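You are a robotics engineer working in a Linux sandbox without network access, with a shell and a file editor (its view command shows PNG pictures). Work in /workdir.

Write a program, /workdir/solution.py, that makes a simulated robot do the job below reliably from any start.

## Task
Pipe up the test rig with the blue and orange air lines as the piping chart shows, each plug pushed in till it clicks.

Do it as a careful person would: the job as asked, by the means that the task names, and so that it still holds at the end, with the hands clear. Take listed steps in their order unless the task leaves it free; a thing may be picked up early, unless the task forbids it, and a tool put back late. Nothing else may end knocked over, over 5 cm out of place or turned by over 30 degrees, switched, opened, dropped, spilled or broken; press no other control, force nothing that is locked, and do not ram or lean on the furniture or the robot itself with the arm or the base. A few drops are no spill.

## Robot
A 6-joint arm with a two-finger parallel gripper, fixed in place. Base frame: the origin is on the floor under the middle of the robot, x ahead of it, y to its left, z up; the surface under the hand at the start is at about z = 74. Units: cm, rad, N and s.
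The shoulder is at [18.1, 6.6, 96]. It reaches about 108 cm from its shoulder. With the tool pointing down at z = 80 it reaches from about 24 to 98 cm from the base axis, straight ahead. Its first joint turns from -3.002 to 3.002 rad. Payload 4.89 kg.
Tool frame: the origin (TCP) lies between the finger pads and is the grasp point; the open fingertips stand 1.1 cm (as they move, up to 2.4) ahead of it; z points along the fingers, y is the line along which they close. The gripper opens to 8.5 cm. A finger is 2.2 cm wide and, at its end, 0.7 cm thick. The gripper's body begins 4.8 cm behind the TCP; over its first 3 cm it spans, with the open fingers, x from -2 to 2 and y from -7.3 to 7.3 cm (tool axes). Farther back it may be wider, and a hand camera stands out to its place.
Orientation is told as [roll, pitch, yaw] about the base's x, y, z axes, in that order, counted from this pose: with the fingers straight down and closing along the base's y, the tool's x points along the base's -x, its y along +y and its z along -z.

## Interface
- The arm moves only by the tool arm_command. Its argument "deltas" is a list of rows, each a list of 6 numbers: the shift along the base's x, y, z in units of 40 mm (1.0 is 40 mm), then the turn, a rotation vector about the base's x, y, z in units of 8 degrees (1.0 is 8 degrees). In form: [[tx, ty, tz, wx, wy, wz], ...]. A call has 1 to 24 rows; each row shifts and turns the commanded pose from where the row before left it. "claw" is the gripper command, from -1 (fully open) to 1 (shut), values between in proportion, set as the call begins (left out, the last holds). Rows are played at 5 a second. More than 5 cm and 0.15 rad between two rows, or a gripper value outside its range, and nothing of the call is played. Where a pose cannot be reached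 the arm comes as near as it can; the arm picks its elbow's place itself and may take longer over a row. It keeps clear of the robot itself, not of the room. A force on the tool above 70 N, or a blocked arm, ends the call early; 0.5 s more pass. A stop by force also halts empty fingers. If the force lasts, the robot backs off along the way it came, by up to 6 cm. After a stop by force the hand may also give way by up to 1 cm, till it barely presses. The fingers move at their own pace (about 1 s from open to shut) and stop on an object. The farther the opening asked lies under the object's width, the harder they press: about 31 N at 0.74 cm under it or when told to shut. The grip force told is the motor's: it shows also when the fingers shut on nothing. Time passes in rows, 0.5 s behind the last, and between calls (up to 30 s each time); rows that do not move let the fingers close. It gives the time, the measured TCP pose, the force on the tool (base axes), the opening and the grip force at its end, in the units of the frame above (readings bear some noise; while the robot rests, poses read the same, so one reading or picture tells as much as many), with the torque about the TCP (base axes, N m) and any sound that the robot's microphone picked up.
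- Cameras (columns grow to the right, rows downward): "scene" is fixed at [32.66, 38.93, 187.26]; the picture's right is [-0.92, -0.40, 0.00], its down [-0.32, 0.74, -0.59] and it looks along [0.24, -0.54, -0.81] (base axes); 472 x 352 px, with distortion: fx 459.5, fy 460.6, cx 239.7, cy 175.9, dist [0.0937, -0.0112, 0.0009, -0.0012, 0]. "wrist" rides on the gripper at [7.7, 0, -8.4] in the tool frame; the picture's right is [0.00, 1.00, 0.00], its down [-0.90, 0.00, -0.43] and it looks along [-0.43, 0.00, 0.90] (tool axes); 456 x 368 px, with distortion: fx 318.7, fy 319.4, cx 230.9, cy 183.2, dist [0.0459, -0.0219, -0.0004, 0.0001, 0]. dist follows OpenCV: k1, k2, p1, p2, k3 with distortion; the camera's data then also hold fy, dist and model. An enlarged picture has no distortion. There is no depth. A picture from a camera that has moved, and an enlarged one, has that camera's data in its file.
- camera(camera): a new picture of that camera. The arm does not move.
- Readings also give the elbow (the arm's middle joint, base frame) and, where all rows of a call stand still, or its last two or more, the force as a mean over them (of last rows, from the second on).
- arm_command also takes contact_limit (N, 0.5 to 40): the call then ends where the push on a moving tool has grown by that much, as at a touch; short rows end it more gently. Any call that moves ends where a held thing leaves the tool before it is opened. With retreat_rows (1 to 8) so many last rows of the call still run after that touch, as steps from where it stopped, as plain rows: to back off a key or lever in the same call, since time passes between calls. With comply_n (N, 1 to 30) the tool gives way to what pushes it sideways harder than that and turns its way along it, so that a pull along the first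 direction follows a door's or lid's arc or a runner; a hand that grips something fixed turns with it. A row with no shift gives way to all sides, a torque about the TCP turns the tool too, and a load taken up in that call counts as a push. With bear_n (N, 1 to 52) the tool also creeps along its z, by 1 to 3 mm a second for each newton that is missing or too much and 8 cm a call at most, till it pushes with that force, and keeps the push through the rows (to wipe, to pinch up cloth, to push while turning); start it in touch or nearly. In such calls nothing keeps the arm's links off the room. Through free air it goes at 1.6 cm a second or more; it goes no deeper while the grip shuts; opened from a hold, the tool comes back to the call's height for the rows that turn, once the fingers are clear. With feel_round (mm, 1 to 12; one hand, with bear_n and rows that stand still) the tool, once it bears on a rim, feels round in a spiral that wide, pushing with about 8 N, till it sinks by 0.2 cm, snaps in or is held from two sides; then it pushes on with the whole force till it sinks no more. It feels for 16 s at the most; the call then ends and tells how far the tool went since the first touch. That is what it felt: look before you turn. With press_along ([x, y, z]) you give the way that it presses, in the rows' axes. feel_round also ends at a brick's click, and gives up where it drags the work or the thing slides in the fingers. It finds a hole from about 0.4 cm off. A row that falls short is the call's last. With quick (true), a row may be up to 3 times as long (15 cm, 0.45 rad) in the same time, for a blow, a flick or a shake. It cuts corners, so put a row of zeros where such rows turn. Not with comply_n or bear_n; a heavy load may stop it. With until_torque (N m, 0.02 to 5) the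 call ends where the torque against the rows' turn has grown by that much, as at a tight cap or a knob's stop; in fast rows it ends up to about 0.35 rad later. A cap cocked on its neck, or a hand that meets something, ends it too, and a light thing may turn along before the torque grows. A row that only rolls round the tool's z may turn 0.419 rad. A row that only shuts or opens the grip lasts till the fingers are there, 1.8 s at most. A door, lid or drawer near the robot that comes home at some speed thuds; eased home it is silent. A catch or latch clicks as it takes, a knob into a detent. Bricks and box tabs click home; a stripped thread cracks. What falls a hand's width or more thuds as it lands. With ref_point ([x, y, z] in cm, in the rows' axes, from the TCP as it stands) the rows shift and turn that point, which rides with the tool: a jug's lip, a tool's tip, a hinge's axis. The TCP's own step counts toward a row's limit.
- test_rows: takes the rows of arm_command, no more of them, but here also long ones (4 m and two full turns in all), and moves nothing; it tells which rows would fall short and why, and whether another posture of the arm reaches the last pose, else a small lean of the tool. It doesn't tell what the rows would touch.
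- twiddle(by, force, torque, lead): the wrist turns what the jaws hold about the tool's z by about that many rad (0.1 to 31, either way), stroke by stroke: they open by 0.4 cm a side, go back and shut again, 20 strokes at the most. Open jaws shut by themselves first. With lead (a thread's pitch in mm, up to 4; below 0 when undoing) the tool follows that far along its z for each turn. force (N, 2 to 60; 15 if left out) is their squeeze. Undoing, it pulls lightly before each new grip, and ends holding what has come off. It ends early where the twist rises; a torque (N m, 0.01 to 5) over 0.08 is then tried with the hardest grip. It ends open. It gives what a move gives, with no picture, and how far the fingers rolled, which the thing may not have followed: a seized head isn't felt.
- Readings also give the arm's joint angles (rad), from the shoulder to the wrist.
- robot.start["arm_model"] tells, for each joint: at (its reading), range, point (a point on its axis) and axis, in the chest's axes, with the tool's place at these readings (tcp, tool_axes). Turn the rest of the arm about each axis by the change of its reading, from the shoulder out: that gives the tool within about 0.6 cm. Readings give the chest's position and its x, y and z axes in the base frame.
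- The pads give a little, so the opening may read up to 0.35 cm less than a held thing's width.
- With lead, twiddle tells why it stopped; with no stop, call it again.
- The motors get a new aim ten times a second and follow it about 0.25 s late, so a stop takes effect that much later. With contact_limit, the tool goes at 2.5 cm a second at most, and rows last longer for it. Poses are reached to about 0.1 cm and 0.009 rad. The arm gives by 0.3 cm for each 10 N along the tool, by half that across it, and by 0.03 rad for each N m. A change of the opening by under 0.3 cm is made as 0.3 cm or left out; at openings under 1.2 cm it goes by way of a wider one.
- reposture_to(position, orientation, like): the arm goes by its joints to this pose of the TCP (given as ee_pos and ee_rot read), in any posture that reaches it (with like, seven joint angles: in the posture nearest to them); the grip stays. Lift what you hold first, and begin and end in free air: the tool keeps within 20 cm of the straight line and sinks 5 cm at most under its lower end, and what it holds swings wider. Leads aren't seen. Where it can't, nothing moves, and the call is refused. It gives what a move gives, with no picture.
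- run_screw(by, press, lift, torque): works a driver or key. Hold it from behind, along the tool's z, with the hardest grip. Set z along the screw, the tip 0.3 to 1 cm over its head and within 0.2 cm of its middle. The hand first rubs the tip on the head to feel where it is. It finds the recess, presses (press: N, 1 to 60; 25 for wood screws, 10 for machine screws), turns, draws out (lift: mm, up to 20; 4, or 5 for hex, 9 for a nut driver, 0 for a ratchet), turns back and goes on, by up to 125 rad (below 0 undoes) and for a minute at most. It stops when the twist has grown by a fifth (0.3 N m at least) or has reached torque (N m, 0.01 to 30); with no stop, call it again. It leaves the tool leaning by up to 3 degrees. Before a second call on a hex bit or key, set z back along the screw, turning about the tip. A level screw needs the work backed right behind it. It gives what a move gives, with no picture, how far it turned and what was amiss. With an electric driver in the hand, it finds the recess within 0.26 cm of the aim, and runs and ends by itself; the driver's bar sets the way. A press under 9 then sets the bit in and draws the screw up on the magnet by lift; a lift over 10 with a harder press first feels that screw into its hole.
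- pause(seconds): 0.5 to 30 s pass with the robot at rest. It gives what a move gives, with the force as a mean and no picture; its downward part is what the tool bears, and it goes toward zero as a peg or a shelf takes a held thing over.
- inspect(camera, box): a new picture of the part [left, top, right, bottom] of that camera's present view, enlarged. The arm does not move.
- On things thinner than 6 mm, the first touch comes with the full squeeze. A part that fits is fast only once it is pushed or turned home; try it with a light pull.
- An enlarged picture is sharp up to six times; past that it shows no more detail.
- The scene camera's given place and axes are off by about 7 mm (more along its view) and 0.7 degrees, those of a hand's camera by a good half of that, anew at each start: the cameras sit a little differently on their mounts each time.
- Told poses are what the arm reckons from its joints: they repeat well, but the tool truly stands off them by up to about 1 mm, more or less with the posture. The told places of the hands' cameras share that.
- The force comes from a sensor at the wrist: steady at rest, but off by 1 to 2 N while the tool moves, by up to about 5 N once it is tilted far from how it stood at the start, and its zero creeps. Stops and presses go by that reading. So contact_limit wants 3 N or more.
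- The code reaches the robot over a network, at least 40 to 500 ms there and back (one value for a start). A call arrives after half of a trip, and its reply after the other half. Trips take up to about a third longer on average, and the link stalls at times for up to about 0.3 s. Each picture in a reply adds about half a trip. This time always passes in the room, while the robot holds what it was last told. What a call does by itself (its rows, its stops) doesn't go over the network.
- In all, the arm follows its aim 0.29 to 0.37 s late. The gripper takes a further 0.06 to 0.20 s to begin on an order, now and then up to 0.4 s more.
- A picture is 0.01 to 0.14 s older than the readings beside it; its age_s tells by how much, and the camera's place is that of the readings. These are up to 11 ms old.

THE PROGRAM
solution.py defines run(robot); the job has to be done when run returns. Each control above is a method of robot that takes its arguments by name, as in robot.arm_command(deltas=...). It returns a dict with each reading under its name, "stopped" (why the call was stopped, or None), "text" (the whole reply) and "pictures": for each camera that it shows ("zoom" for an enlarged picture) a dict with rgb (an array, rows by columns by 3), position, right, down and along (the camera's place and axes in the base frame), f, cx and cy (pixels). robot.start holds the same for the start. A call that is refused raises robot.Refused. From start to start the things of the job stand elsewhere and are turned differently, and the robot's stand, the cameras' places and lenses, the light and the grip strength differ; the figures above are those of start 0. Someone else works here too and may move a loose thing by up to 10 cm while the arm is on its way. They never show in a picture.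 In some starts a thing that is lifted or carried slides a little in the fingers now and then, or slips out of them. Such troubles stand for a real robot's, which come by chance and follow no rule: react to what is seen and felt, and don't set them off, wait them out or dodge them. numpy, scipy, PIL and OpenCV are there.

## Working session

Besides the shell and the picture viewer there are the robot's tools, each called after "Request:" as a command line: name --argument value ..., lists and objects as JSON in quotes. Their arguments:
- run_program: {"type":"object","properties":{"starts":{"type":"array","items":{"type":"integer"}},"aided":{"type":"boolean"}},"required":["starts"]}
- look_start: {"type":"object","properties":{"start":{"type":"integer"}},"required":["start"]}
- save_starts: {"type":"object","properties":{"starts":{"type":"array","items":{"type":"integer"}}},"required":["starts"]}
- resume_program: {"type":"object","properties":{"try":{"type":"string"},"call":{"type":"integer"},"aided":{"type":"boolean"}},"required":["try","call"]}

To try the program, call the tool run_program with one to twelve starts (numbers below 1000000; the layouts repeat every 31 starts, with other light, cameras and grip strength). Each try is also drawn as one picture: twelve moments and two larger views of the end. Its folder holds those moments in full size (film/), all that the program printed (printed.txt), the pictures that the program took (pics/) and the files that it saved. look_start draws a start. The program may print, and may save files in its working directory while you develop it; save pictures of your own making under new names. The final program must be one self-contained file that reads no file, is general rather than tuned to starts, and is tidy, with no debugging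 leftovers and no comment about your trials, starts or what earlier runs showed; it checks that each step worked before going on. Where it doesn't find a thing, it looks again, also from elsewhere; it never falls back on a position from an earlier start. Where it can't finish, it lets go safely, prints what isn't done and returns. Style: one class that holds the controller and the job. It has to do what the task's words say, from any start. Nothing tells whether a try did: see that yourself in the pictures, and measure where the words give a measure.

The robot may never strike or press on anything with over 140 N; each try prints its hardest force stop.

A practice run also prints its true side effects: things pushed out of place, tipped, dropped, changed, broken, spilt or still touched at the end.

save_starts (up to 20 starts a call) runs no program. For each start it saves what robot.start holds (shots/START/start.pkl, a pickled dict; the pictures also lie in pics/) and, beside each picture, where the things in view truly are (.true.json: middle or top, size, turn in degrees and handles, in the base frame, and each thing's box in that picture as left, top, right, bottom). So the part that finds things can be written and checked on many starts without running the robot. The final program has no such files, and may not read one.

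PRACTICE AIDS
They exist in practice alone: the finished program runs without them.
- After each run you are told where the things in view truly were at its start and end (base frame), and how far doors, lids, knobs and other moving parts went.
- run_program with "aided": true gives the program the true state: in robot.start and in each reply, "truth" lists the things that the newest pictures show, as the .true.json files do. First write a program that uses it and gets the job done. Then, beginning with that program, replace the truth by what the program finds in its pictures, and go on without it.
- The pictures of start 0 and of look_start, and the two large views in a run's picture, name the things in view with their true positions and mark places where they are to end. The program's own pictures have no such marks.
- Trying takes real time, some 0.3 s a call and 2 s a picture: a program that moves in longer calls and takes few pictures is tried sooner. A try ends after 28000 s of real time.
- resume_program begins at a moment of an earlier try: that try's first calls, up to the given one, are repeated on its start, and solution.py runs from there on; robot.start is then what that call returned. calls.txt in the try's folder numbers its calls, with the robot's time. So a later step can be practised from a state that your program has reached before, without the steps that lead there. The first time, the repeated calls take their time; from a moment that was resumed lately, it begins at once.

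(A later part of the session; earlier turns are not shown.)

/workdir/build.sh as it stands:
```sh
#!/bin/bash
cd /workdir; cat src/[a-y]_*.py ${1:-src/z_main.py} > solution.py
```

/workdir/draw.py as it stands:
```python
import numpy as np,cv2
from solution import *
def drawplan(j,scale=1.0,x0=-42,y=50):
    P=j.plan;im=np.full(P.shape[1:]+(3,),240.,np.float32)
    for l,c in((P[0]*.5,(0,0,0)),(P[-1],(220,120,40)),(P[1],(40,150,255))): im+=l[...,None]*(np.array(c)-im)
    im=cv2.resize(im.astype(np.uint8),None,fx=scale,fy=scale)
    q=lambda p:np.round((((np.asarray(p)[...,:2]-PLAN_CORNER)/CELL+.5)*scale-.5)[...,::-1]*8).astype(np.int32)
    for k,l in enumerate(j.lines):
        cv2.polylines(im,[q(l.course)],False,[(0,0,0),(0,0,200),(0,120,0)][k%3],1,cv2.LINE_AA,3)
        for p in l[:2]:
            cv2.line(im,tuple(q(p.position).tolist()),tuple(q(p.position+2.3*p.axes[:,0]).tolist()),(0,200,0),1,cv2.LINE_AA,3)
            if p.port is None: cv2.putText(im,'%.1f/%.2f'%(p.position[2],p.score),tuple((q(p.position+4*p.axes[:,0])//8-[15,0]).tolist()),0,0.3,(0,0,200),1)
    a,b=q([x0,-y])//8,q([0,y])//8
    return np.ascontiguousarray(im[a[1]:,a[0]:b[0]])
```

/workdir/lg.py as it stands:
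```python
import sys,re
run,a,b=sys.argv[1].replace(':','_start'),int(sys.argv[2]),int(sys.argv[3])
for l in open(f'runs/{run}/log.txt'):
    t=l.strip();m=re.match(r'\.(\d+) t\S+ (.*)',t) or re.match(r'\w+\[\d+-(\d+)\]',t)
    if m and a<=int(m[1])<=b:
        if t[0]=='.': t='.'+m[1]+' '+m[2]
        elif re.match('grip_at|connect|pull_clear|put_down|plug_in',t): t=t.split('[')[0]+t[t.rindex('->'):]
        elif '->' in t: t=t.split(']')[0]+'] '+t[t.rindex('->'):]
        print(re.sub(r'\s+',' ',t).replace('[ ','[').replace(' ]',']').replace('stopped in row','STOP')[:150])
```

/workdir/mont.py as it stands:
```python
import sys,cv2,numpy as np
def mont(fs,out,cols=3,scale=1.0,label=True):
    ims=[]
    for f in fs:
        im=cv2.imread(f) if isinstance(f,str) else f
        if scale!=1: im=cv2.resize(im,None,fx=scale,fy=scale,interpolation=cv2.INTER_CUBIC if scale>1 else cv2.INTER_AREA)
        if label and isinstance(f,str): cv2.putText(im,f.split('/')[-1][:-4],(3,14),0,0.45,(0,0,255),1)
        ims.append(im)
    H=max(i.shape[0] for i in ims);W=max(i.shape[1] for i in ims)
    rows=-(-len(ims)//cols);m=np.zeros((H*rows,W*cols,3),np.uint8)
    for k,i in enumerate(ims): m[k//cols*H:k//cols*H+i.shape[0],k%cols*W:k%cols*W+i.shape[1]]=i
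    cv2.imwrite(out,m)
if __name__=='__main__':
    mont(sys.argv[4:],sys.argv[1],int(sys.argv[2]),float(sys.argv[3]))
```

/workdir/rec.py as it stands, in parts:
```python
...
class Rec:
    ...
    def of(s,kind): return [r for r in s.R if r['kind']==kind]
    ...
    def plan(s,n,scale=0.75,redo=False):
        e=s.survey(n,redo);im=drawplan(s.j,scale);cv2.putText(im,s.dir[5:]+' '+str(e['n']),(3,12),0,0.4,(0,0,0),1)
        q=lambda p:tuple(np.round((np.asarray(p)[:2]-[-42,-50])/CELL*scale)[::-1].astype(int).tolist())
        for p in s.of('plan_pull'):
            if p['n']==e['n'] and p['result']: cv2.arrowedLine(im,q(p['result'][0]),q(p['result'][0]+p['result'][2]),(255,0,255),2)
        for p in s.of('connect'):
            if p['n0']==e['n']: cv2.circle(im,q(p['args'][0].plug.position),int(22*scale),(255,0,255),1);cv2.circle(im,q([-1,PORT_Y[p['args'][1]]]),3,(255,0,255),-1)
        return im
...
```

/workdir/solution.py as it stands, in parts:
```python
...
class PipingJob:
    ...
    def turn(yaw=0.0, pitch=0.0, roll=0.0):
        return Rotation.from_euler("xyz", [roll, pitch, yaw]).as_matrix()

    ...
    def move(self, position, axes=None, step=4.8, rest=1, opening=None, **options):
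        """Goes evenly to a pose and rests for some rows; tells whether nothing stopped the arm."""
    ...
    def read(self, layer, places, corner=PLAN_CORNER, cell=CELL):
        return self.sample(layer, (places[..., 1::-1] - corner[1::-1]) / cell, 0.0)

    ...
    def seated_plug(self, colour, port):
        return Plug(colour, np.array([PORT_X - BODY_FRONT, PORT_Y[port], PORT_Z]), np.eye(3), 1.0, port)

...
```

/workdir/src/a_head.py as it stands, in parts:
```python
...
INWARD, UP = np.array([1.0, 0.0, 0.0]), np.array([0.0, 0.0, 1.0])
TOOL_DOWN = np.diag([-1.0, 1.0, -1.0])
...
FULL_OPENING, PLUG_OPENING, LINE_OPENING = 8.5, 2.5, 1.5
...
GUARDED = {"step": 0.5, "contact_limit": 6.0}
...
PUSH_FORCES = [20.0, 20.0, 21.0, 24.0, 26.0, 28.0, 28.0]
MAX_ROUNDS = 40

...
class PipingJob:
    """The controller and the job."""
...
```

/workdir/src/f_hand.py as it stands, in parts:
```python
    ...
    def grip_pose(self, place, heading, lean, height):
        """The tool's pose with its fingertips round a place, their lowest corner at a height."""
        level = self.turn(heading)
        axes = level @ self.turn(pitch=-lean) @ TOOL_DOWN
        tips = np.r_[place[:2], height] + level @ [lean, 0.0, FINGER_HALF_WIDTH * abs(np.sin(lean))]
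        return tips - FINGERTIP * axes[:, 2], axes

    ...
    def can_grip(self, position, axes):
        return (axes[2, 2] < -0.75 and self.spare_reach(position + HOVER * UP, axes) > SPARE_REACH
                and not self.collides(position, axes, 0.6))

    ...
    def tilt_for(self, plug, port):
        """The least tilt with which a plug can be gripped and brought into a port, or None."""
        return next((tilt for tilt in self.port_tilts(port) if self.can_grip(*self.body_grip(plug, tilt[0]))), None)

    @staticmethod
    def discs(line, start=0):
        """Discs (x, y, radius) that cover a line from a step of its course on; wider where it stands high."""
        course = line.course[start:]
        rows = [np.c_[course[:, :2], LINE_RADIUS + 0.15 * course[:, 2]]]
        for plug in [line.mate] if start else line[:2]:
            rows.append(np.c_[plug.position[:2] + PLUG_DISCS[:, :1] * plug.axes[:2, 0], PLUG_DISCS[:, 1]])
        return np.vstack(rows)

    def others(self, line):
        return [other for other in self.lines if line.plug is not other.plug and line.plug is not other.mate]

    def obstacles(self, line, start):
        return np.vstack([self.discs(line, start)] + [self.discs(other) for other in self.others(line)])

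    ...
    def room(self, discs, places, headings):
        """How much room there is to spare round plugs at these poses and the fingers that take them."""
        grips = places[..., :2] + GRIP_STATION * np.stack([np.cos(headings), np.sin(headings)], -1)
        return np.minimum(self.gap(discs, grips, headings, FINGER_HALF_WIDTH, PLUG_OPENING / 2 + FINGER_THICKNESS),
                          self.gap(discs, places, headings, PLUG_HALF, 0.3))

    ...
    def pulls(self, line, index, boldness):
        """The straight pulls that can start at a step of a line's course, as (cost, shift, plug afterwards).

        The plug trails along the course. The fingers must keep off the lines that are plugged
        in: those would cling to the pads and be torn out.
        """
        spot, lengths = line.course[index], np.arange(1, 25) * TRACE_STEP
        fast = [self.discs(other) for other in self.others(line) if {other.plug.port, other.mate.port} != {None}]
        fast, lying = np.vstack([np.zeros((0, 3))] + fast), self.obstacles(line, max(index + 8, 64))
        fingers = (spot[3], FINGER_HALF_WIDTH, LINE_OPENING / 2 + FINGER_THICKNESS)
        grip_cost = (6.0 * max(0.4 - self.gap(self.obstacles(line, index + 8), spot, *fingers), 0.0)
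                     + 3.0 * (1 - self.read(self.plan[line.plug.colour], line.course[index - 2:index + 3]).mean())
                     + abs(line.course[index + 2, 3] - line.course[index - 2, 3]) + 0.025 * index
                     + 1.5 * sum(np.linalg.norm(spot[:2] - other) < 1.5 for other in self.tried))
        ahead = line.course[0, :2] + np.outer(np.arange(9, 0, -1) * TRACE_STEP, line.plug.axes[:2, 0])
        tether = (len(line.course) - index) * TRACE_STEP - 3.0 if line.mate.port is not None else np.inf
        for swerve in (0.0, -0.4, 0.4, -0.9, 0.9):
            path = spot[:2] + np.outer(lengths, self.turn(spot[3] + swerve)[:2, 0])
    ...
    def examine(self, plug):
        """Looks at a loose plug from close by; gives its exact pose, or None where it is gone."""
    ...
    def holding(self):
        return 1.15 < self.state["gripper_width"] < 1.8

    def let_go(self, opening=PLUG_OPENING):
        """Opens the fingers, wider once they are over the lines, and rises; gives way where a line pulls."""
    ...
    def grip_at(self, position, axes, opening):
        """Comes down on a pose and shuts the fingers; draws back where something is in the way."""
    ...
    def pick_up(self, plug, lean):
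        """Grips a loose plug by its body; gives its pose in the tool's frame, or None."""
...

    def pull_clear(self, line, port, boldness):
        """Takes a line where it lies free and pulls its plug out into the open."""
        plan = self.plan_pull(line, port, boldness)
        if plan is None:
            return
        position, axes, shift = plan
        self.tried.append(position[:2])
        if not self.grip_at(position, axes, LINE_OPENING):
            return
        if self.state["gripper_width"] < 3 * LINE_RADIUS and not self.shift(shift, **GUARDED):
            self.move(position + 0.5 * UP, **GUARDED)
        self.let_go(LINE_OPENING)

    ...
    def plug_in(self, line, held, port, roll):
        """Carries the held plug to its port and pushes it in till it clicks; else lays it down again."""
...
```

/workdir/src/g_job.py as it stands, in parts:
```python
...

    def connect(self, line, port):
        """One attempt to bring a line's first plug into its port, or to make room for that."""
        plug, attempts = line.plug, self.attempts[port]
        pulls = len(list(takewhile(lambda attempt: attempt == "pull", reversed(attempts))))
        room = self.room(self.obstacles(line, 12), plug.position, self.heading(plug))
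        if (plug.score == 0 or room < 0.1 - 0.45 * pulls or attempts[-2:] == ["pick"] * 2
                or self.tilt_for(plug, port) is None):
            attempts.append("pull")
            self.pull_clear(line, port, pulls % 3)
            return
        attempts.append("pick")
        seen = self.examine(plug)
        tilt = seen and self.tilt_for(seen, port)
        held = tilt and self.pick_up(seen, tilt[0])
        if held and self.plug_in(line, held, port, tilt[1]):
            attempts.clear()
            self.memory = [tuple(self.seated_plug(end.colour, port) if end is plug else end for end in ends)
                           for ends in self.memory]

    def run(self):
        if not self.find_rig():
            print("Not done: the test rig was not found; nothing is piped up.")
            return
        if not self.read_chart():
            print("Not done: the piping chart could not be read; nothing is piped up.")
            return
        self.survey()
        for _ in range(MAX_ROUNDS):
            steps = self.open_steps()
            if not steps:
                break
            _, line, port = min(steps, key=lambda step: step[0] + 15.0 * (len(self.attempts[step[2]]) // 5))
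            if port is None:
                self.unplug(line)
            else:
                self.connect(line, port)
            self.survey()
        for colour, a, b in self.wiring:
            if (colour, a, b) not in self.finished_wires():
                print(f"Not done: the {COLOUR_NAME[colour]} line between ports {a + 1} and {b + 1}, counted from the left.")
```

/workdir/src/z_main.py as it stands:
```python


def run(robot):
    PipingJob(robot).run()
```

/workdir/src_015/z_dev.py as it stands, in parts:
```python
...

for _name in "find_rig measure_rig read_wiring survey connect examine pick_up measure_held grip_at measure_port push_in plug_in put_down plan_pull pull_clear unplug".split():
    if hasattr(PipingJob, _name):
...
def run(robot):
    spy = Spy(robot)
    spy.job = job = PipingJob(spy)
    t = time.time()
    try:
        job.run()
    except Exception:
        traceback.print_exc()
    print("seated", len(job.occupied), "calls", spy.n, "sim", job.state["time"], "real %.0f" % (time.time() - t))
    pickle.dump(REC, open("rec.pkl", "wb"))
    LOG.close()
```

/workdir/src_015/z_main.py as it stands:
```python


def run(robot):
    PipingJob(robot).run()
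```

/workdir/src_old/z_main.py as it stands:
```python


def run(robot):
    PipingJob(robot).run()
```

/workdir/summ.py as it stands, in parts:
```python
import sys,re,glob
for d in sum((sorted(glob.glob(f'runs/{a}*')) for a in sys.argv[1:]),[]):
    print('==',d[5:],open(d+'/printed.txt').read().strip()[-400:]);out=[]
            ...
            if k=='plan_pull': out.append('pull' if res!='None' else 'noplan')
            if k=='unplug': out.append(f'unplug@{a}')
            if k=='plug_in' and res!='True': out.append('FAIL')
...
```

View /workdir/v/a.png

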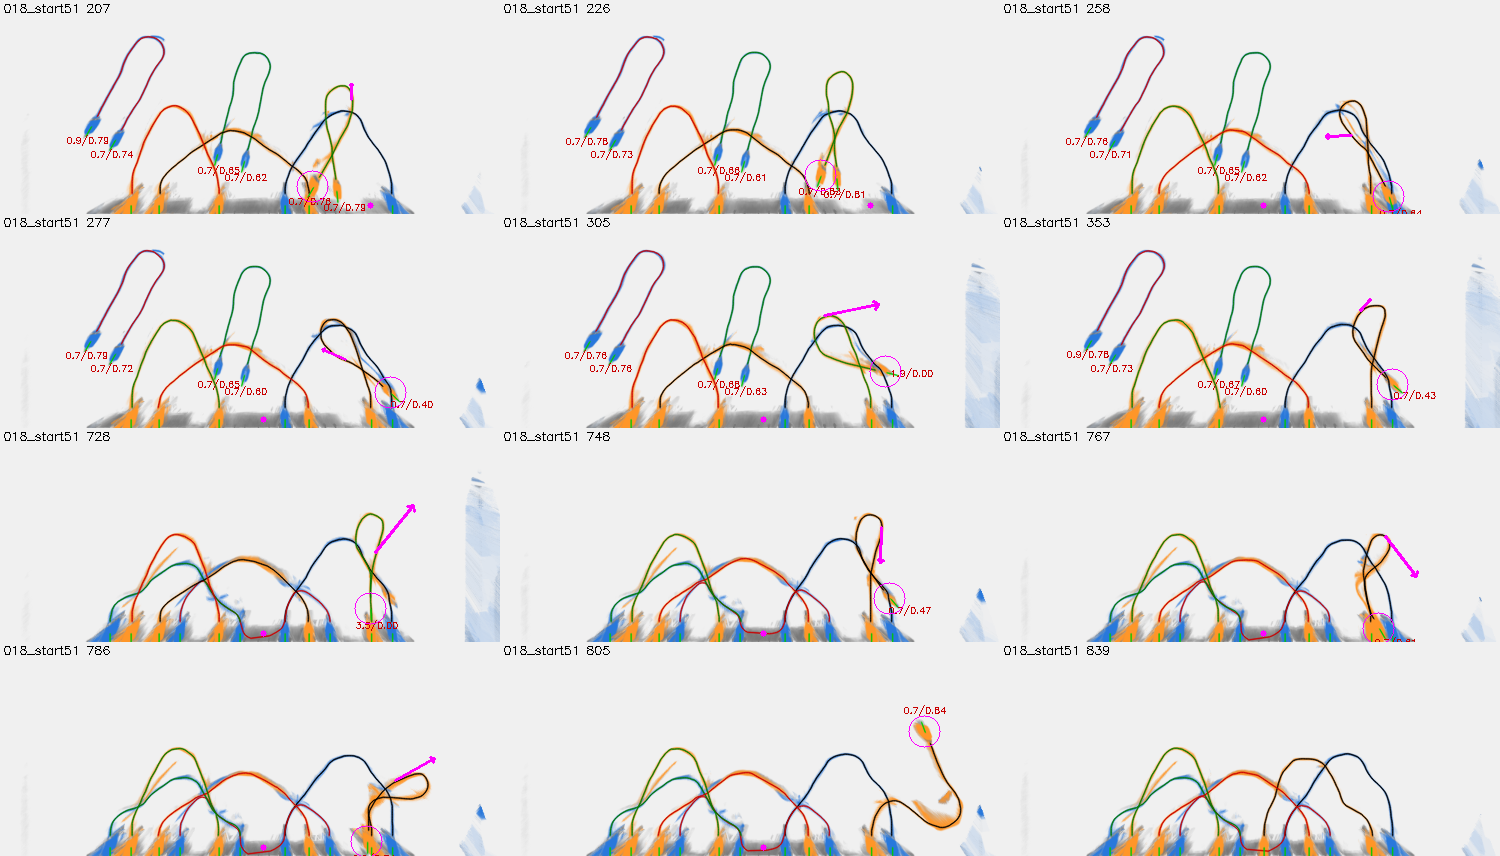

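```bash
cd /workdir && rm -rf src_018 && cp -r src src_018 && python3 - <<'E'
import re
p='src/f_hand.py';s=open(p).read()
s=s.replace('''    @staticmethod
    def gap(''','''    def anchored(self, line):
        """Discs that cover the other lines that are plugged in, and so cannot give way."""
        return np.vstack([np.zeros((0, 3))] + [self.discs(other) for other in self.others(line)
                                               if {other.plug.port, other.mate.port} != {None}])

    @staticmethod
    def gap(''')
s=s.replace('''        fast = [self.discs(other) for other in self.others(line) if {other.plug.port, other.mate.port} != {None}]
        fast, lying = np.vstack([np.zeros((0, 3))] + fast), self.obstacles(line, max(index + 8, 64))
''','''        fast, lying = self.anchored(line), self.obstacles(line, max(index + 8, 64))
''')
s=s.replace('''    def pull_clear(self''','''    def turn_round(self, plug):
        """Turns a plug that points away from the rig toward it, gripping it the other way round."""
        heading = self.heading(plug)
        position, axes = self.grip_pose(plug.position, heading + np.pi, 0.0, max(plug.position[2] - 0.7, 0.12))
        turned = self.turn(-1.3 * np.sign(heading)) @ axes
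        if abs(heading) < 1.5 or not (self.can_grip(position, axes) and self.can_grip(position, turned)):
            return False
        if self.grip_at(position, axes, PLUG_OPENING):
            if self.holding():
                self.move(position + 0.3 * UP, turned, **GUARDED)
            self.let_go()
        return True

    def pull_clear(self''')
open(p,'w').write(s)
p='src/g_job.py';s=open(p).read()
a=s.index('    def connect(self');b=s.index('    def run(self)')
s=s[:a]+'''    def lies_free(self, line, plug, attempts):
        """Whether a plug has room for the fingers; the demand sinks with each pull that has not helped."""
        pulls = len(list(takewhile(lambda attempt: attempt == "pull", reversed(attempts))))
        return (self.room(self.obstacles(line, 12), plug.position, self.heading(plug)) > 0.1 - 0.45 * pulls
                and not self.pinned(line, plug, attempts))

    def pinned(self, line, plug, attempts):
        """Whether a line that is plugged in runs across a plug."""
        return len(attempts) < 10 and self.room(self.anchored(line), plug.position, self.heading(plug)) < -0.85

    def connect(self, line, port):
        """One attempt to bring a line's first plug into its port, or to make room for that."""
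        plug, attempts = line.plug, self.attempts[port]
        free = plug.score > 0 and attempts[-2:] != ["pick"] * 2 and self.lies_free(line, plug, attempts)
        if free and self.tilt_for(plug, port):
            attempts.append("pick")
            seen = self.examine(plug)
            tilt = seen and not self.pinned(line, seen, attempts) and self.tilt_for(seen, port)
            held = tilt and self.pick_up(seen, tilt[0])
            if held and self.plug_in(line, held, port, tilt[1]):
                attempts.clear()
                self.memory = [tuple(self.seated_plug(end.colour, port) if end is plug else end for end in ends)
                               for ends in self.memory]
        elif free and attempts[-1:] != ["turn"] and self.turn_round(plug):
            attempts.append("turn")
        else:
            self.pull_clear(line, port, attempts.count("pull") % 3)
            attempts.append("pull")

'''+s[b:]
open(p,'w').write(s)
p='src/a_head.py';s=open(p).read()
s=s.replace('MAX_ROUNDS = 40','MAX_ROUNDS = 70')
open(p,'w').write(s)
p='src/z_dev.py';s=open(p).read()
s=s.replace('pull_clear unplug"','pull_clear unplug turn_round"')
open(p,'w').write(s)
p='summ.py';s=open(p).read()
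s=s.replace("            if k=='unplug'","            if k=='turn_round' and res=='True': out.append('turn')\n            if k=='unplug'")
open(p,'w').write(s)
E
cat src/z_dev.py > /tmp/z_res.py; cat >> /tmp/z_res.py <<'E'


_survey = PipingJob.survey


def first_survey(self):
    _survey(self)
    if not getattr(self, "begun", 0):
        self.begun = 1
        self.clicked = set(self.occupied)


PipingJob.survey = first_survey
E
cp /tmp/z_res.py z_res.py; ./build.sh z_res.py; python3 -c "import ast;ast.parse(open('solution.py').read())"; sed -n 505,522p runs/018_start51/calls.txt | cut -c1-120
```

```text
505 1086.1 s arm_command
506 1091.4 s arm_command
507 1093.2 s arm_command
508 1094.9 s arm_command
509 1097.0 s arm_command
510 1102.6 s arm_command
511 1104.1 s arm_command
512 1107.0 s arm_command
513 1107.2 s inspect
514 1107.5 s inspect
515 1110.4 s arm_command
516 1110.6 s inspect
517 1111.0 s inspect
518 1113.4 s arm_command
519 1113.6 s inspect
520 1114.0 s inspect
521 1123.4 s arm_command
522 1129.0 s arm_command
```

Request:
resume_program --try "018_start51" --call 520 --aided false

```text
start 51: the program ran to its end; ended at 1114 s after 0 calls; force stops 1, the hardest at 70 N; side effects: none; picture: runs/019_start51/film.png
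truly, at the start (base frame, cm): blue air line middle [66.9, -23.5, 74.3]; blue line plug middle [79.8, -23.9, 74.7], turned -104.0 degrees; blue line plug middle [78.4, -29.3, 74.7], turned -104.0 degrees; orange air line middle [66.9, -12.6, 74.3]; orange line plug middle [79.8, -12.6, 74.7], turned -102.0 degrees; orange line plug middle [78.6, -18.0, 74.7], turned -102.0 degrees; blue air line middle [64.4, 1.5, 74.4]; blue line plug middle [75.7, 7.8, 74.7], turned -71.0 degrees; blue line plug middle [77.0, 2.9, 74.7], turned -70.0 degrees; orange air line middle [73.0, -4.0, 74.4]; orange line plug middle [85.6, -2.5, 74.7], turned -95.0 degrees; orange line plug middle [85.4, -8.0, 74.7], turned -94.0 degrees; blue air line middle [63.3, -46.3, 74.3]; blue line plug middle [75.7, -49.8, 74.7], turned -118.0 degrees; blue line plug middle [73.0, -54.7, 74.7], turned -118.0 degrees; orange air line middle [70.5, -35.1, 74.3]
truly, at the end (base frame, cm): blue air line middle [78.9, -22.7, 76.3]; blue line plug middle [88.5, -6.9, 78.2], turned -90.0 degrees; blue line plug middle [88.5, -36.9, 78.2], turned -90.0 degrees; orange air line middle [79.0, -25.5, 76.3]; orange line plug middle [88.6, -11.1, 78.2], turned -90.0 degrees; orange line plug middle [88.6, -41.1, 78.2], turned -90.0 degrees; blue air line middle [77.3, -4.8, 75.9]; blue line plug middle [88.5, 5.6, 78.2], turned -90.0 degrees; blue line plug middle [88.6, -15.9, 78.2], turned -90.0 degrees; orange air line middle [73.7, 1.3, 75.5]; orange line plug middle [81.3, 5.1, 74.9], turned 134.0 degrees; orange line plug middle [88.6, 1.4, 78.2], turned 90.0 degrees; blue air line middle [75.4, -60.7, 75.2]; blue line plug middle [64.7, -53.3, 74.7], turned 28.0 degrees; blue line plug middle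 [88.5, -50.9, 78.2], turned -89.0 degrees; orange air line middle [76.8, -38.0, 75.9]
Traceback (most recent call last):
  File "solution.py", line 1265, in run
    job.run()
    ~~~~~~~^^
  File "solution.py", line 1160, in run
    if not self.find_rig():
           ~~~~~~~~~~~~~^^
  File "solution.py", line 1241, in g
    r = f(self, *a, **k)
  File "solution.py", line 351, in find_rig
    middle = self.middle_of_lines(self.as_view(self.robot.start["pictures"]["wrist"]), self.position)
                                               ~~~~~~~~~~~~~~~~~~~~~~~~~~~~^^^^^^^^^
KeyError: 'wrist'
seated 0 calls 0 sim 1114.0 real 0
```

Request:
resume_program --try "018_start51" --call 518 --aided false

```text
start 51: the program ran to its end; ended at 1113 s after 0 calls; force stops 1, the hardest at 70 N; side effects: none; picture: runs/020_start51/film.png
truly, at the start (base frame, cm): blue air line middle [66.9, -23.5, 74.3]; blue line plug middle [79.8, -23.9, 74.7], turned -104.0 degrees; blue line plug middle [78.4, -29.3, 74.7], turned -104.0 degrees; orange air line middle [66.9, -12.6, 74.3]; orange line plug middle [79.8, -12.6, 74.7], turned -102.0 degrees; orange line plug middle [78.6, -18.0, 74.7], turned -102.0 degrees; blue air line middle [64.4, 1.5, 74.4]; blue line plug middle [75.7, 7.8, 74.7], turned -71.0 degrees; blue line plug middle [77.0, 2.9, 74.7], turned -70.0 degrees; orange air line middle [73.0, -4.0, 74.4]; orange line plug middle [85.6, -2.5, 74.7], turned -95.0 degrees; orange line plug middle [85.4, -8.0, 74.7], turned -94.0 degrees; blue air line middle [63.3, -46.3, 74.3]; blue line plug middle [75.7, -49.8, 74.7], turned -118.0 degrees; blue line plug middle [73.0, -54.7, 74.7], turned -118.0 degrees; orange air line middle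 [70.5, -35.1, 74.3]
truly, at the end (base frame, cm): blue air line middle [78.9, -22.7, 76.3]; blue line plug middle [88.5, -6.9, 78.2], turned -90.0 degrees; blue line plug middle [88.5, -36.9, 78.2], turned -90.0 degrees; orange air line middle [79.0, -25.5, 76.3]; orange line plug middle [88.6, -11.1, 78.2], turned -90.0 degrees; orange line plug middle [88.6, -41.1, 78.2], turned -90.0 degrees; blue air line middle [77.3, -4.8, 75.9]; blue line plug middle [88.5, 5.6, 78.2], turned -90.0 degrees; blue line plug middle [88.6, -15.9, 78.2], turned -90.0 degrees; orange air line middle [73.7, 1.3, 75.5]; orange line plug middle [81.3, 5.1, 74.9], turned 134.0 degrees; orange line plug middle [88.6, 1.4, 78.2], turned 90.0 degrees; blue air line middle [75.4, -60.7, 75.2]; blue line plug middle [64.7, -53.3, 74.7], turned 28.0 degrees; blue line plug middle [88.5, -50.9, 78.2], turned -89.0 degrees; orange air line middle [76.8, -38.0, 75.9]
Traceback (most recent call last):
  File "solution.py", line 1265, in run
    job.run()
    ~~~~~~~^^
  File "solution.py", line 1160, in run
    if not self.find_rig():
           ~~~~~~~~~~~~~^^
  File "solution.py", line 1241, in g
    r = f(self, *a, **k)
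  File "solution.py", line 351, in find_rig
    middle = self.middle_of_lines(self.as_view(self.robot.start["pictures"]["wrist"]), self.position)
                                               ~~~~~~~~~~~~~~~~~~~~~~~~~~~~^^^^^^^^^
KeyError: 'wrist'
seated 0 calls 0 sim 1113.4 real 0
```

```bash
cd /workdir && python3 - <<'E'
s=open('z_res.py').read()
s=s.replace("    spy = Spy(robot)\n","    spy = Spy(robot)\n    print(sorted(robot.start))\n    spy.start = {**robot.start, **robot.camera(camera='wrist')}\n")
open('z_res.py','w').write(s)
E
./build.sh z_res.py
```

```text
(no output)
```

Request:
resume_program --try "018_start51" --call 518 --aided false

```text
start 51: the program ran to its end; ended at 2019 s after 447 calls; force stops 0; side effects: none; picture: runs/021_start51/film.png
truly, at the start (base frame, cm): blue air line middle [66.9, -23.5, 74.3]; blue line plug middle [79.8, -23.9, 74.7], turned -104.0 degrees; blue line plug middle [78.4, -29.3, 74.7], turned -104.0 degrees; orange air line middle [66.9, -12.6, 74.3]; orange line plug middle [79.8, -12.6, 74.7], turned -102.0 degrees; orange line plug middle [78.6, -18.0, 74.7], turned -102.0 degrees; blue air line middle [64.4, 1.5, 74.4]; blue line plug middle [75.7, 7.8, 74.7], turned -71.0 degrees; blue line plug middle [77.0, 2.9, 74.7], turned -70.0 degrees; orange air line middle [73.0, -4.0, 74.4]; orange line plug middle [85.6, -2.5, 74.7], turned -95.0 degrees; orange line plug middle [85.4, -8.0, 74.7], turned -94.0 degrees; blue air line middle [63.3, -46.3, 74.3]; blue line plug middle [75.7, -49.8, 74.7], turned -118.0 degrees; blue line plug middle [73.0, -54.7, 74.7], turned -118.0 degrees; orange air line middle [70.5, -35.1, 74.3]
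truly, at the end (base frame, cm): blue air line middle [79.0, -22.6, 76.4]; blue line plug middle [88.5, -6.9, 78.2], turned -90.0 degrees; blue line plug middle [88.5, -36.9, 78.2], turned -90.0 degrees; orange air line middle [79.0, -25.5, 76.4]; orange line plug middle [88.6, -11.1, 78.2], turned -90.0 degrees; orange line plug middle [88.6, -41.1, 78.2], turned -90.0 degrees; blue air line middle [77.2, -4.6, 76.0]; blue line plug middle [88.5, 5.6, 78.2], turned -90.0 degrees; blue line plug middle [88.6, -15.9, 78.2], turned -91.0 degrees; orange air line middle [78.0, -11.1, 76.2]; orange line plug middle [88.5, -20.1, 78.2], turned 91.0 degrees; orange line plug middle [88.5, 1.4, 78.2], turned 90.0 degrees; blue air line middle [77.8, -37.4, 76.3]; blue line plug middle [88.5, -24.9, 78.2], turned -90.0 degrees; blue line plug middle [88.5, -50.9, 78.2], turned -89.0 degrees; orange air line middle [76.8, -37.9, 75.8]
['arm_model', 'chest axes', 'chest position', 'ee_pos', 'ee_rot', 'elbow', 'force', 'grip_force', 'gripper_width', 'joint angles', "joints allow a turn about the tool's z of", 'mean force', 'pictures', 'stopped', 'stops so far', 'text', 'time', 'torque']
seated 12 calls 446 sim 2018.3 real 1480
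```

```bash
cd /workdir && python3 summ.py 021 | tail -1; python3 - <<'E'
from rec import *
r=Rec('021:51');ns=[e['n'] for e in r.of('survey')];print(ns)
mont([r.plan(n,0.75) for n in ns[:15]],'v/a.png',3)
E
```

```text
resurvey turn p6@40 | resurvey p6@69 | resurvey pull STOP.114 p5@110 | resurvey pull STOP.143 p5@138 | resurvey pull STOP.172 p5@167 | resurvey pull p5@196 | pull p5@215 | pull p5@234 | STOP.258 nopick p5@254 | pull p5@272 | miss@312 miss@318 miss@329 miss@337 miss@346 miss@356 miss@367 miss@376 miss@382 FAIL p5@292 | miss@417 miss@424 p5@400 |
[40, 69, 110, 138, 167, 196, 215, 234, 254, 272, 292, 400, 446]
```

View /workdir/v/a.png

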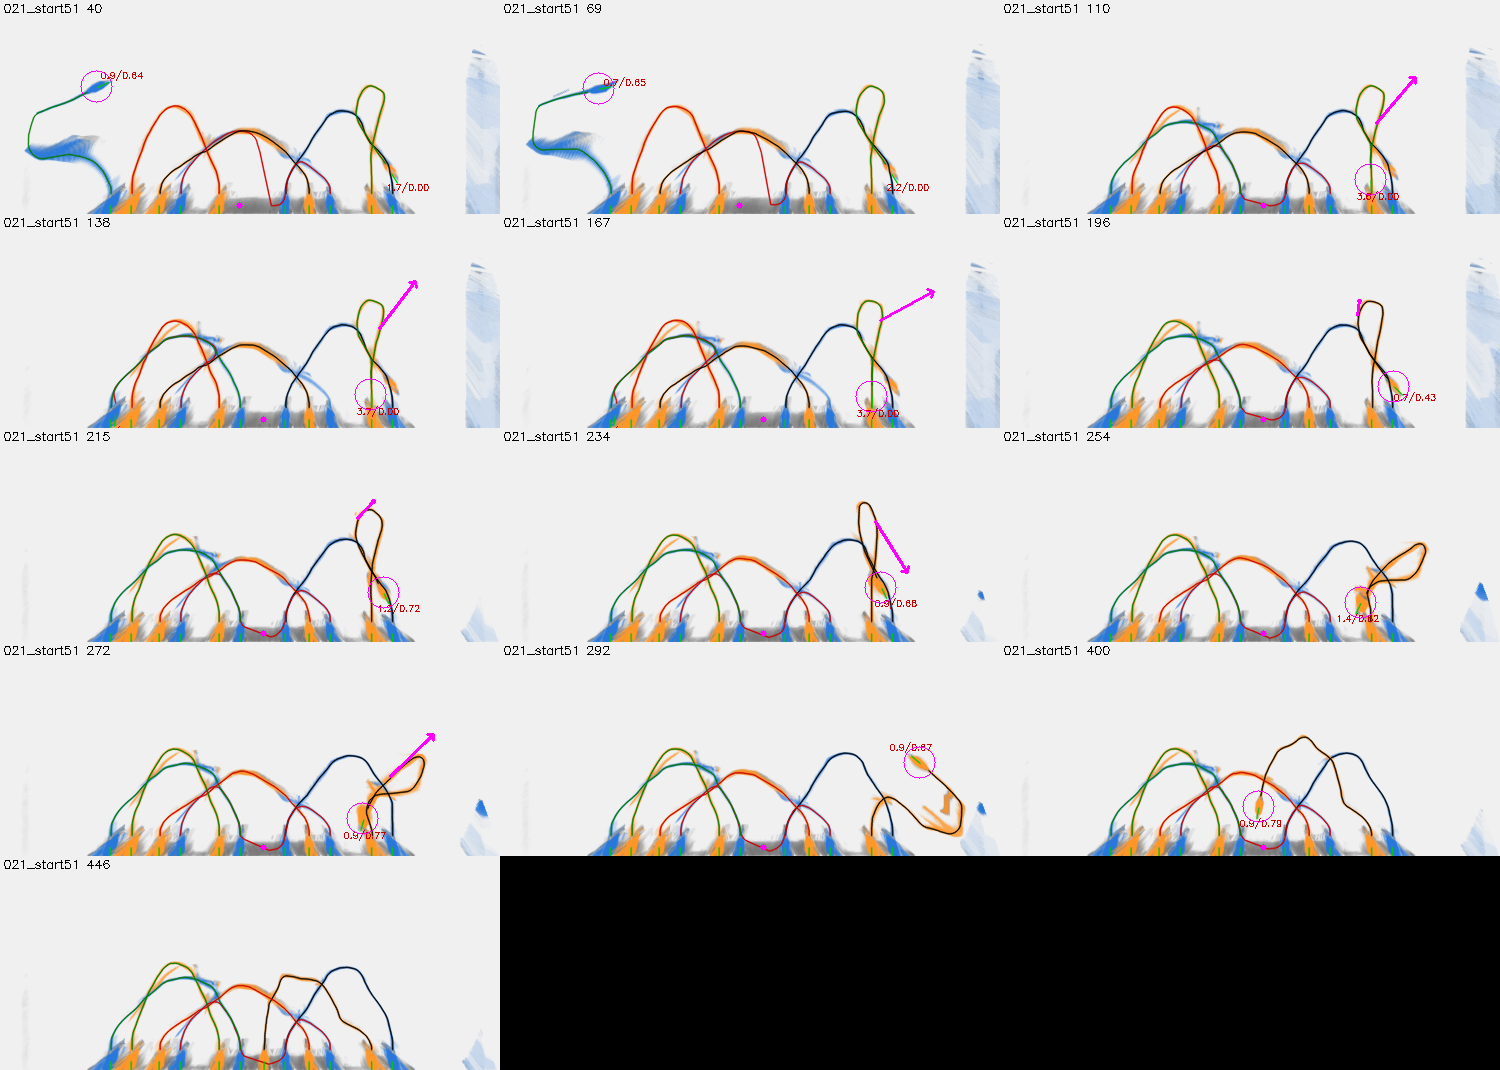

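```bash
cd /workdir && python3 lg.py 021:51 292 335 | cut -c1-170
```

```text
survey[283-292] -> None
.293 [-3.31 30.5 -25.63] [-17.49 34.42 14.26] [-0.002, 0.002, -2.271] [0.05, 0.03, 0.21] 8.53
examine[292-294] -> <O [-18.37 33.24 0.74] rpy(0.463 -0.004 -2.263) s1.00>
.295 [-0.52 -0.75 -0.51] [-18.04 33.66 13.71] [-0.002, 0.002, -2.258] [0.16, 0.14, -0.01] 2.49
.296 [0.03 0.01 -10.96] [-17.98 33.66 2.72] [-0.002, -0.011, -2.259] [-0.08, 0.23, 0.28] 2.49
.297 [0. 0. 0.] [-17.98 33.66 2.73] [-0.002, -0.011, -2.259] [-0.2, 0.22, 0.4] 1.39
grip_at-> True
pick_up[294-297] -> <O [-0.55 -0.03 1.99] rpy(0.465 0.007 -0.003) s1.00>
.298 [0. 0. 6.45] [-17.99 33.68 9.2] [-0.002, -0.011, -2.259] [0.1, 0.7, -0.8] 1.39
.299 [4.54 -10.97 -0.] [-13.46 22.58 9.2] [-0.004, -0.005, -1.464] [-0.1, 0.3, 0.2] 1.39
.300 [4.54 -10.97 -0.] [-8.94 11.59 9.21] [-0.004, -0.003, -0.676] [-0.1, 0.4, -0.4] 1.45
.301 [3.78 -9.14 -0.] [-5.09 2.36 9.2] [0.0, -0.007, -0.009] [0.4, 0.6, -0.3] 1.45
.302 [0.53 0.23 -3.01] [-4.56 2.64 6.26] [0.0, -0.007, 0.0] [0.68, 0.13, -0.08] 1.39
measure_held[303-303] -> <O [-0.56 0.01 2.07] rpy(0.477 -0.019 -0.011) s1.00>
measure_port[303-303] -> [-0.3 2.51 4.22]
.304 [1.09 -0.11 0.05] [-3.46 2.49 6.26] [-0.003, 0.014, 0.0] [-0.32, 0.1, -0.05] 1.39
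.305 [0.78 0. 0.] [-2.7 2.56 6.21] [-0.002, 0.02, 0.002] [-1.54, 1.48, -0.71] 1.39
.306 [0.63 0. 0.] [-2.2 2.56 6.22] [-0.002, 0.023, 0.002] [-6.22, 2.53, -0.26] 1.39
.307 [0.47 0. 0.] [-2.03 2.54 6.24] [0.0, 0.03, 0.002] [-16.72, 3.65, 2.72] 1.39
.308 [0.15 0. 0.] [-1.99 2.54 6.24] [0.0, 0.033, 0.002] [-21.41, 3.84, 3.1] 1.39
.309 [0.1 0. 0.] [-1.97 2.53 6.24] [0.0, 0.035, 0.002] [-24.93, 3.69, 3.66] 1.39
.310 [0.1 0. 0.] [-1.96 2.53 6.23] [0.0, 0.035, 0.002] [-24.8, 3.56, 3.72] 1.39
.311 [0.12 0. 0.] [-1.94 2.53 6.23] [0.0, 0.037, 0.001] [-27.82, 3.24, 4.31] 1.39
.312 [-0.92 -0. 0.] [-1.97 2.54 6.2] [-0.002, 0.017, 0.002] [0.1, 1.2, -2.0] 1.39
push_in[303-312] -> False
.313 [-2.55 -0. 0.] [-4.48 2.47 6.32] [-0.003, 0.017, 0.0] [0.1, 0.4, -0.4] 1.39
.314 [-0.04 0.1 -0.03] [-4.5 2.57 6.21] [-0.003, 0.017, 0.0] [0.23, 0.47, -0.23] 1.39
measure_held[315-315] -> <O [-0.56 0.02 2.06] rpy(0.489 -0.018 -0.007) s1.00>
measure_port[315-315] -> [-0.3 2.53 4.22]
.316 [1.03 -0.04 0.26] [-3.49 2.57 6.47] [0.005, 0.019, 0.0] [0.12, 0.28, -0.48] 1.39
.317 [0.82 0. 0.] [-2.95 2.53 6.54] [0.005, 0.023, 0.0] [-8.64, 1.34, 2.15] 1.39
.318 [-0.29 -0. 0.] [-2.96 2.54 6.53] [0.005, 0.019, 0.0] [-0.5, 0.6, -0.1] 1.39
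push_in[315-318] -> False
.319 [-1.56 -0. 0.] [-4.59 2.55 6.54] [0.005, 0.019, 0.0] [0.2, -0.1, -0.3] 1.39
.320 [0.07 -0. -0.27] [-4.51 2.59 6.2] [-0.004, 0.017, 0.009] [0.37, 0.26, -0.26] 1.39
measure_held[321-321] -> <O [-0.54 -0.01 2.05] rpy(0.494 -0.017 -0.004) s1.00>
measure_port[321-321] -> [-0.3 2.53 4.2]
.322 [1.06 -0.04 -0.12] [-3.43 2.52 6.07] [0.005, 0.021, 0.002] [-0.01, 0.27, -0.42] 1.39
.323 [0.79 0. 0.] [-2.79 2.52 6.18] [0.007, 0.023, 0.002] [-5.58, 1.37, 1.66] 1.39
.324 [0.48 0. 0.] [-2.23 2.53 6.21] [0.005, 0.021, 0.002] [-4.59, 0.95, 2.18] 1.39
.325 [0.51 0. 0.] [-2.03 2.51 6.23] [0.007, 0.03, 0.002] [-14.39, 1.83, 3.61] 1.39
.326 [0.22 0. 0.] [-1.98 2.54 6.22] [0.007, 0.033, 0.001] [-20.03, 1.73, 4.49] 1.39
.327 [0.13 0. 0.] [-1.97 2.53 6.22] [0.009, 0.035, 0.003] [-22.15, 3.49, 5.12] 1.39
.328 [0.13 0. 0.] [-1.94 2.53 6.23] [0.009, 0.04, 0.002] [-28.27, 3.46, 6.13] 1.39
.329 [-0.94 -0. 0.] [-2.01 2.54 6.17] [0.007, 0.014, 0.002] [3.3, 0.7, 1.7] 1.39
push_in[321-329] -> False
.330 [-2.5 -0. 0.] [-4.59 2.53 6.13] [0.005, 0.021, 0.002] [0.3, 0.3, -0.3] 1.39
.331 [0.09 0.04 0.13] [-4.58 2.55 6.23] [-0.004, 0.017, -0.009] [0.25, -0.13, -0.43] 1.39
measure_held[332-332] -> <O [-0.58 0.01 2.09] rpy(0.506 -0.028 -0.004) s1.00>
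measure_port[332-332] -> [-0.3 2.55 4.22]
.333 [1.11 0.17 0.17] [-3.43 2.73 6.41] [0.003, 0.03, 0.003] [-0.02, 0.34, -0.39] 1.39
.334 [0.77 0. 0.] [-2.91 2.73 6.46] [0.004, 0.033, 0.002] [-5.55, -0.26, 0.87] 1.39
.335 [0.48 0. 0.] [-2.88 2.73 6.49] [0.005, 0.047, 0.001] [-24.45, 1.18, 5.45] 1.39
```

```bash
cd /workdir && python3 lg.py 021:51 400 437 | cut -c1-150; python3 lg.py 021:51 69 90 | cut -c1-150 | tail -16; cat t15.py | head -30
```

```text
survey[391-400] -> None
.401 [4.3 -2.2 -25.68] [-9.97 1.66 14.34] [0.002, -0.002, -0.173] [0.67, -0.34, -0.41] 8.53
examine[400-402] -> <O [-9.09 1.49 0.69] rpy(-0.404 0.040 -0.160) s1.00>
.403 [0.39 -0.09 -0.59] [-9.62 1.57 13.72] [0.002, 0.04, -0.16] [-0.07, 0.17, 0.03] 2.49
.404 [0.04 -0. -10.97] [-9.53 1.51 2.77] [0.002, 0.04, -0.16] [0.13, 0.86, 0.05] 2.49
.405 [0. 0. 0.] [-9.53 1.51 2.77] [0.002, 0.04, -0.16] [0.13, 0.87, 0.1] 1.45
grip_at-> True
pick_up[402-405] -> <O [-0.52 0.04 2.06] rpy(-0.406 0.000 0.000) s1.00>
.406 [0. 0. 6.6] [-9.56 1.51 9.33] [0.002, 0.04, -0.16] [0.6, 0.4, -0.7] 1.45
.407 [4.44 1. -0.07] [-5.1 2.56 9.2] [-0.002, -0.002, 0.002] [-0.4, 0.1, 0.1] 1.45
.408 [0.58 -0.05 -2.94] [-4.54 2.49 6.28] [-0.002, -0.002, 0.002] [0.13, 0.59, -0.06] 1.45
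measure_held[409-409] -> <O [-0.59 -0.01 2.] rpy(-0.421 -0.043 0.003) s1.00>
measure_port[409-409] -> [-0.3 2.53 4.24]
.410 [1.08 0.04 -0.02] [-3.46 2.56 6.24] [-0.003, 0.047, 0.002] [0.17, 0.54, -0.11] 1.45
.411 [0.81 0. 0.] [-2.7 2.54 6.2] [-0.002, 0.049, 0.002] [-0.61, 0.8, -0.5] 1.45
.412 [0.64 0. 0.] [-2.16 2.56 6.18] [-0.002, 0.052, 0.002] [-6.16, 1.95, -0.24] 1.45
.413 [0.46 0. 0.] [-2.03 2.55 6.19] [0.0, 0.059, 0.004] [-15.3, 4.35, 1.95] 1.45
.414 [0.18 0. 0.] [-1.96 2.54 6.19] [0.002, 0.061, 0.004] [-20.01, 4.22, 3.26] 1.45
.415 [0.13 0. 0.] [-1.93 2.54 6.2] [0.002, 0.064, 0.004] [-25.19, 4.36, 3.72] 1.45
.416 [0.1 0. 0.] [-1.95 2.54 6.2] [0.002, 0.068, 0.001] [-28.55, 4.23, 3.83] 1.45
.417 [-0.96 -0. 0.] [-2. 2.55 6.15] [-0.002, 0.044, 0.002] [6.6, 1.8, -4.2] 1.45
push_in[409-417] -> False
.418 [-2.5 -0. 0.] [-4.65 2.52 6.2] [-0.004, 0.047, 0.002] [0.2, 0.5, -0.1] 1.45
.419 [0.14 0.03 0.02] [-4.47 2.55 6.2] [-0.004, 0.047, 0.002] [-0.17, 0.37, -0.13] 1.45
measure_held[420-420] -> <O [-0.56 0.02 1.98] rpy(-0.466 -0.036 -0.005) s1.00>
measure_port[420-420] -> [-0.3 2.55 4.22]
.421 [1.03 -0. 0.2] [-3.47 2.58 6.49] [0.009, 0.033, -0.007] [-0.03, 0.44, -0.26] 1.45
.422 [0.03 -0.03 -0.09] [-3.45 2.51 6.4] [-0.001, 0.038, 0.002] [-0.01, 0.15, -0.69] 1.45
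.423 [0.81 0. 0.] [-2.91 2.48 6.4] [0.0, 0.044, 0.002] [-9.15, 1.55, 2.63] 1.45
.424 [-0.3 -0. 0.] [-2.92 2.5 6.39] [-0.002, 0.038, 0.002] [-0.8, 0.2, -0.4] 1.45
push_in[420-424] -> False
.425 [-1.57 -0. 0.] [-4.48 2.49 6.39] [-0.002, 0.038, 0.002] [0.0, 0.3, -0.1] 1.39
.426 [-0.01 0.06 -0.19] [-4.51 2.61 6.19] [-0.002, 0.038, 0.002] [0.22, 0.36, 0.29] 1.39
measure_held[427-427] -> <O [-0.58 0. 1.99] rpy(-0.465 -0.041 -0.003) s1.00>
measure_port[427-427] -> [-0.3 2.53 4.24]
.428 [1.07 -0.07 -0.12] [-3.48 2.52 6.08] [-0.002, 0.038, 0.002] [-0.09, 0.4, -0.45] 1.39
.429 [0.83 0. 0.] [-2.63 2.55 6.13] [-0.002, 0.038, 0.0] [-2.6, 0.74, 1.45] 1.39
.430 [0.58 0. 0.] [-2.17 2.53 6.16] [0.0, 0.04, 0.002] [-5.91, 1.55, 3.09] 1.39
.431 [0.47 0. 0.] [-1.93 2.55 6.16] [0.0, 0.047, 0.002] [-16.32, 1.48, 4.66] 1.39
.432 [0.16 0. 0.] [-1.59 2.54 6.14] [0.002, 0.044, 0.002] [-13.45, 2.99, 4.27] 1.39 snap
.433 [-0.45 -0. 0.] [-1.61 2.55 6.11] [-0.002, 0.031, 0.002] [4.8, 1.3, 1.1] 1.39
push_in[427-433] -> True
.434 [0. 0. 0.] [-1.61 2.55 6.11] [-0.002, 0.031, 0.002] [-0.51, 0.52, 0.13] 2.49
.435 [0.06 0. 2.] [-1.75 2.53 8.08] [0.003, 0.037, 0.002] [0.3, 0.2, -0.2] 2.49
.436 [0. 0. 11.93] [-1.7 2.52 20.02] [0.003, 0.037, 0.002] [-0.2, 0.1, -0.5] 4.96
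.437 [0. 0. 0.99] [-1.73 2.53 21.06] [0.003, 0.037, 0.002] [-0.3, 0.0, -0.7] 4.96
plug_in-> True
connect-> None
.77 [6.71 9.82 -0.02] [-17.78 -20.65 9.24] [0.0, 0.014, 1.15] [-0.4, -0.3, -0.2] 1.59
.78 [6.71 9.82 -0.02] [-11.02 -10.76 9.24] [0.0, 0.012, 0.539] [-0.3, -0.3, -0.2] 1.59
.79 [5.87 8.59 -0.02] [-5.19 -2.17 9.2] [0.002, 0.004, 0.005] [0.1, -0.2, -0.3] 1.59
.80 [0.6 -0.09 -2.99] [-4.51 -2.25 6.25] [0.002, 0.004, -0.003] [-0.23, -0.09, 0.26] 1.59
measure_held[81-81] -> <B [-0.58 0.01 2.02] rpy(0.000 -0.032 0.002) s1.00>
measure_port[81-81] -> [-0.3 -2.23 4.24]
.82 [1.05 0.01 0.03] [-3.47 -2.3 6.26] [-0.005, 0.03, -0.004] [-0.4, -0.32, -0.07] 1.59
.83 [0.01 0.06 0.02] [-3.5 -2.23 6.29] [0.004, 0.031, 0.007] [-0.17, 0.34, -0.07] 1.59
.84 [0.84 0. 0.] [-2.67 -2.27 6.25] [0.003, 0.035, 0.005] [-2.56, -0.79, -1.02] 1.59
.85 [0.59 0. 0.] [-2.22 -2.27 6.24] [0.003, 0.039, 0.005] [-6.35, -1.45, -1.21] 1.59
.86 [0.46 0. 0.] [-1.96 -2.3 6.24] [0.005, 0.044, 0.007] [-15.43, 0.63, 2.6] 1.59
.87 [0.19 0. 0.] [-1.65 -2.28 6.23] [0.003, 0.038, 0.007] [-10.3, 0.17, 1.6] 1.59 snap
.88 [-0.34 -0. 0.] [-1.66 -2.27 6.22] [0.002, 0.031, 0.005] [0.6, -2.5, -2.0] 1.59
push_in[81-88] -> True
.89 [0. 0. 0.] [-1.66 -2.25 6.31] [0.002, 0.031, 0.005] [0.23, -0.08, -0.44] 2.52
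.90 [0.06 -0. 2.] [-1.54 -2.25 8.29] [0.002, 0.031, 0.005] [-0.2, 0.0, -0.1] 2.52
from rec import *
import re
rows=[]
for d in sorted(glob.glob('runs/01[578]*')):
    r=Rec(d[5:].replace('_start',':'));j=r.j;L={}
    for l in open(d+'/log.txt'):
        m=re.match(r'\s*\.(\d+) t\S+ \[.*?\] \[(.*?)\] \[(.*?)\] \[(.*?)\] (\S+)',l)
        if m: L[int(m[1])]=[np.array(x.replace(',',' ').split(),float) for x in m.groups()[1:]]
    for e in r.of('grip_at'):
        if not e['result']: continue
        f=L[e['n']-1][2]-L[e['n0']+1][2];g=L[e['n']][2]-L[e['n0']+1][2];w=L[e['n']][3][0];dz=L[e['n']-1][0][2]-e['args'][0][2]
        rows.append([f[2],np.linalg.norm(f),dz,e['args'][2]])
        if f[2]>1.3 or np.linalg.norm(g)>4: print(d[5:],e['n'],e['args'][2],f,'%.2f'%dz,g,w)
print(np.percentile(rows,[50,90,99],axis=0))
```

```bash
cd /workdir && cat > t19.py <<'E'
from rec import *
import re
rows=[]
for d in sorted(glob.glob('runs/01[78]*')+glob.glob('runs/021*')+sum((glob.glob(f'runs/{a}*') for a in sys.argv[1:]),[])):
    r=Rec(d[5:].replace('_start',':'));j=r.j;L={};yaw=r.pics[max(r.pics)]['rig'][2]
    for l in open(d+'/log.txt'):
        m=re.match(r'\s*\.(\d+) t\S+ \[(.*?)\] \[(.*?)\] \[(.*?)\] \[(.*?)\] (\S+)',l)
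        if m: L[int(m[1])]=[np.array(x.replace(',',' ').split(),float) for x in m.groups()[1:]]+['snap' in l]
    for e in r.of('push_in'):
        ns=[n for n in range(e['n0']+1,e['n']+1) if n in L];held=e['args'][0]
        k=[n for n in ns if 0.7<L[n][0][0]<0.95][0];free=L[k-1]
        seq=[n for n in ns if n>=k][:-1]
        sn=[n for n in seq if L[n][5]];pre=[n for n in seq if not sn or n<sn[0]]
        top=max(pre,key=lambda n:-L[n][3][0]) if pre else k
        f=(L[top][3]-free[3])@j.turn(yaw);eu=Rotation.from_matrix(TOOL_DOWN@held.axes).as_euler('xyz')
        depth=L[top][1][0]-free[1][0]
        if depth>1.0: rows.append((d[5:],e['n'],e['result'],-f[0],f[1],f[2],depth,*eu,free[4][0],L[top][2][1]-free[2][1],e['args'][2],held.colour))
A=np.array([x[2:] for x in rows],float)
print(len(A),'force before snap',np.percentile(A[A[:,0]==1,1],[5,25,50,75,95,99]))
print('width',np.histogram(A[:,8],[1.1,1.35,1.5,1.55,1.7]))
for x in rows:
    if x[3]>19.5 or not x[2] or abs(x[7])>0.3: print(x[0],x[1],x[2],' '.join('%.2f'%v for v in x[3:]))
pickle.dump(rows,open('/tmp/push.pkl','wb'))
E
python3 t19.py
```

```text
Traceback (most recent call last):
  File "/workdir/t19.py", line 11, in <module>
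    k=[n for n in ns if 0.7<L[n][0][0]<0.95][0];free=L[k-1]
                                                     ~^^^^^
KeyError: 160
```

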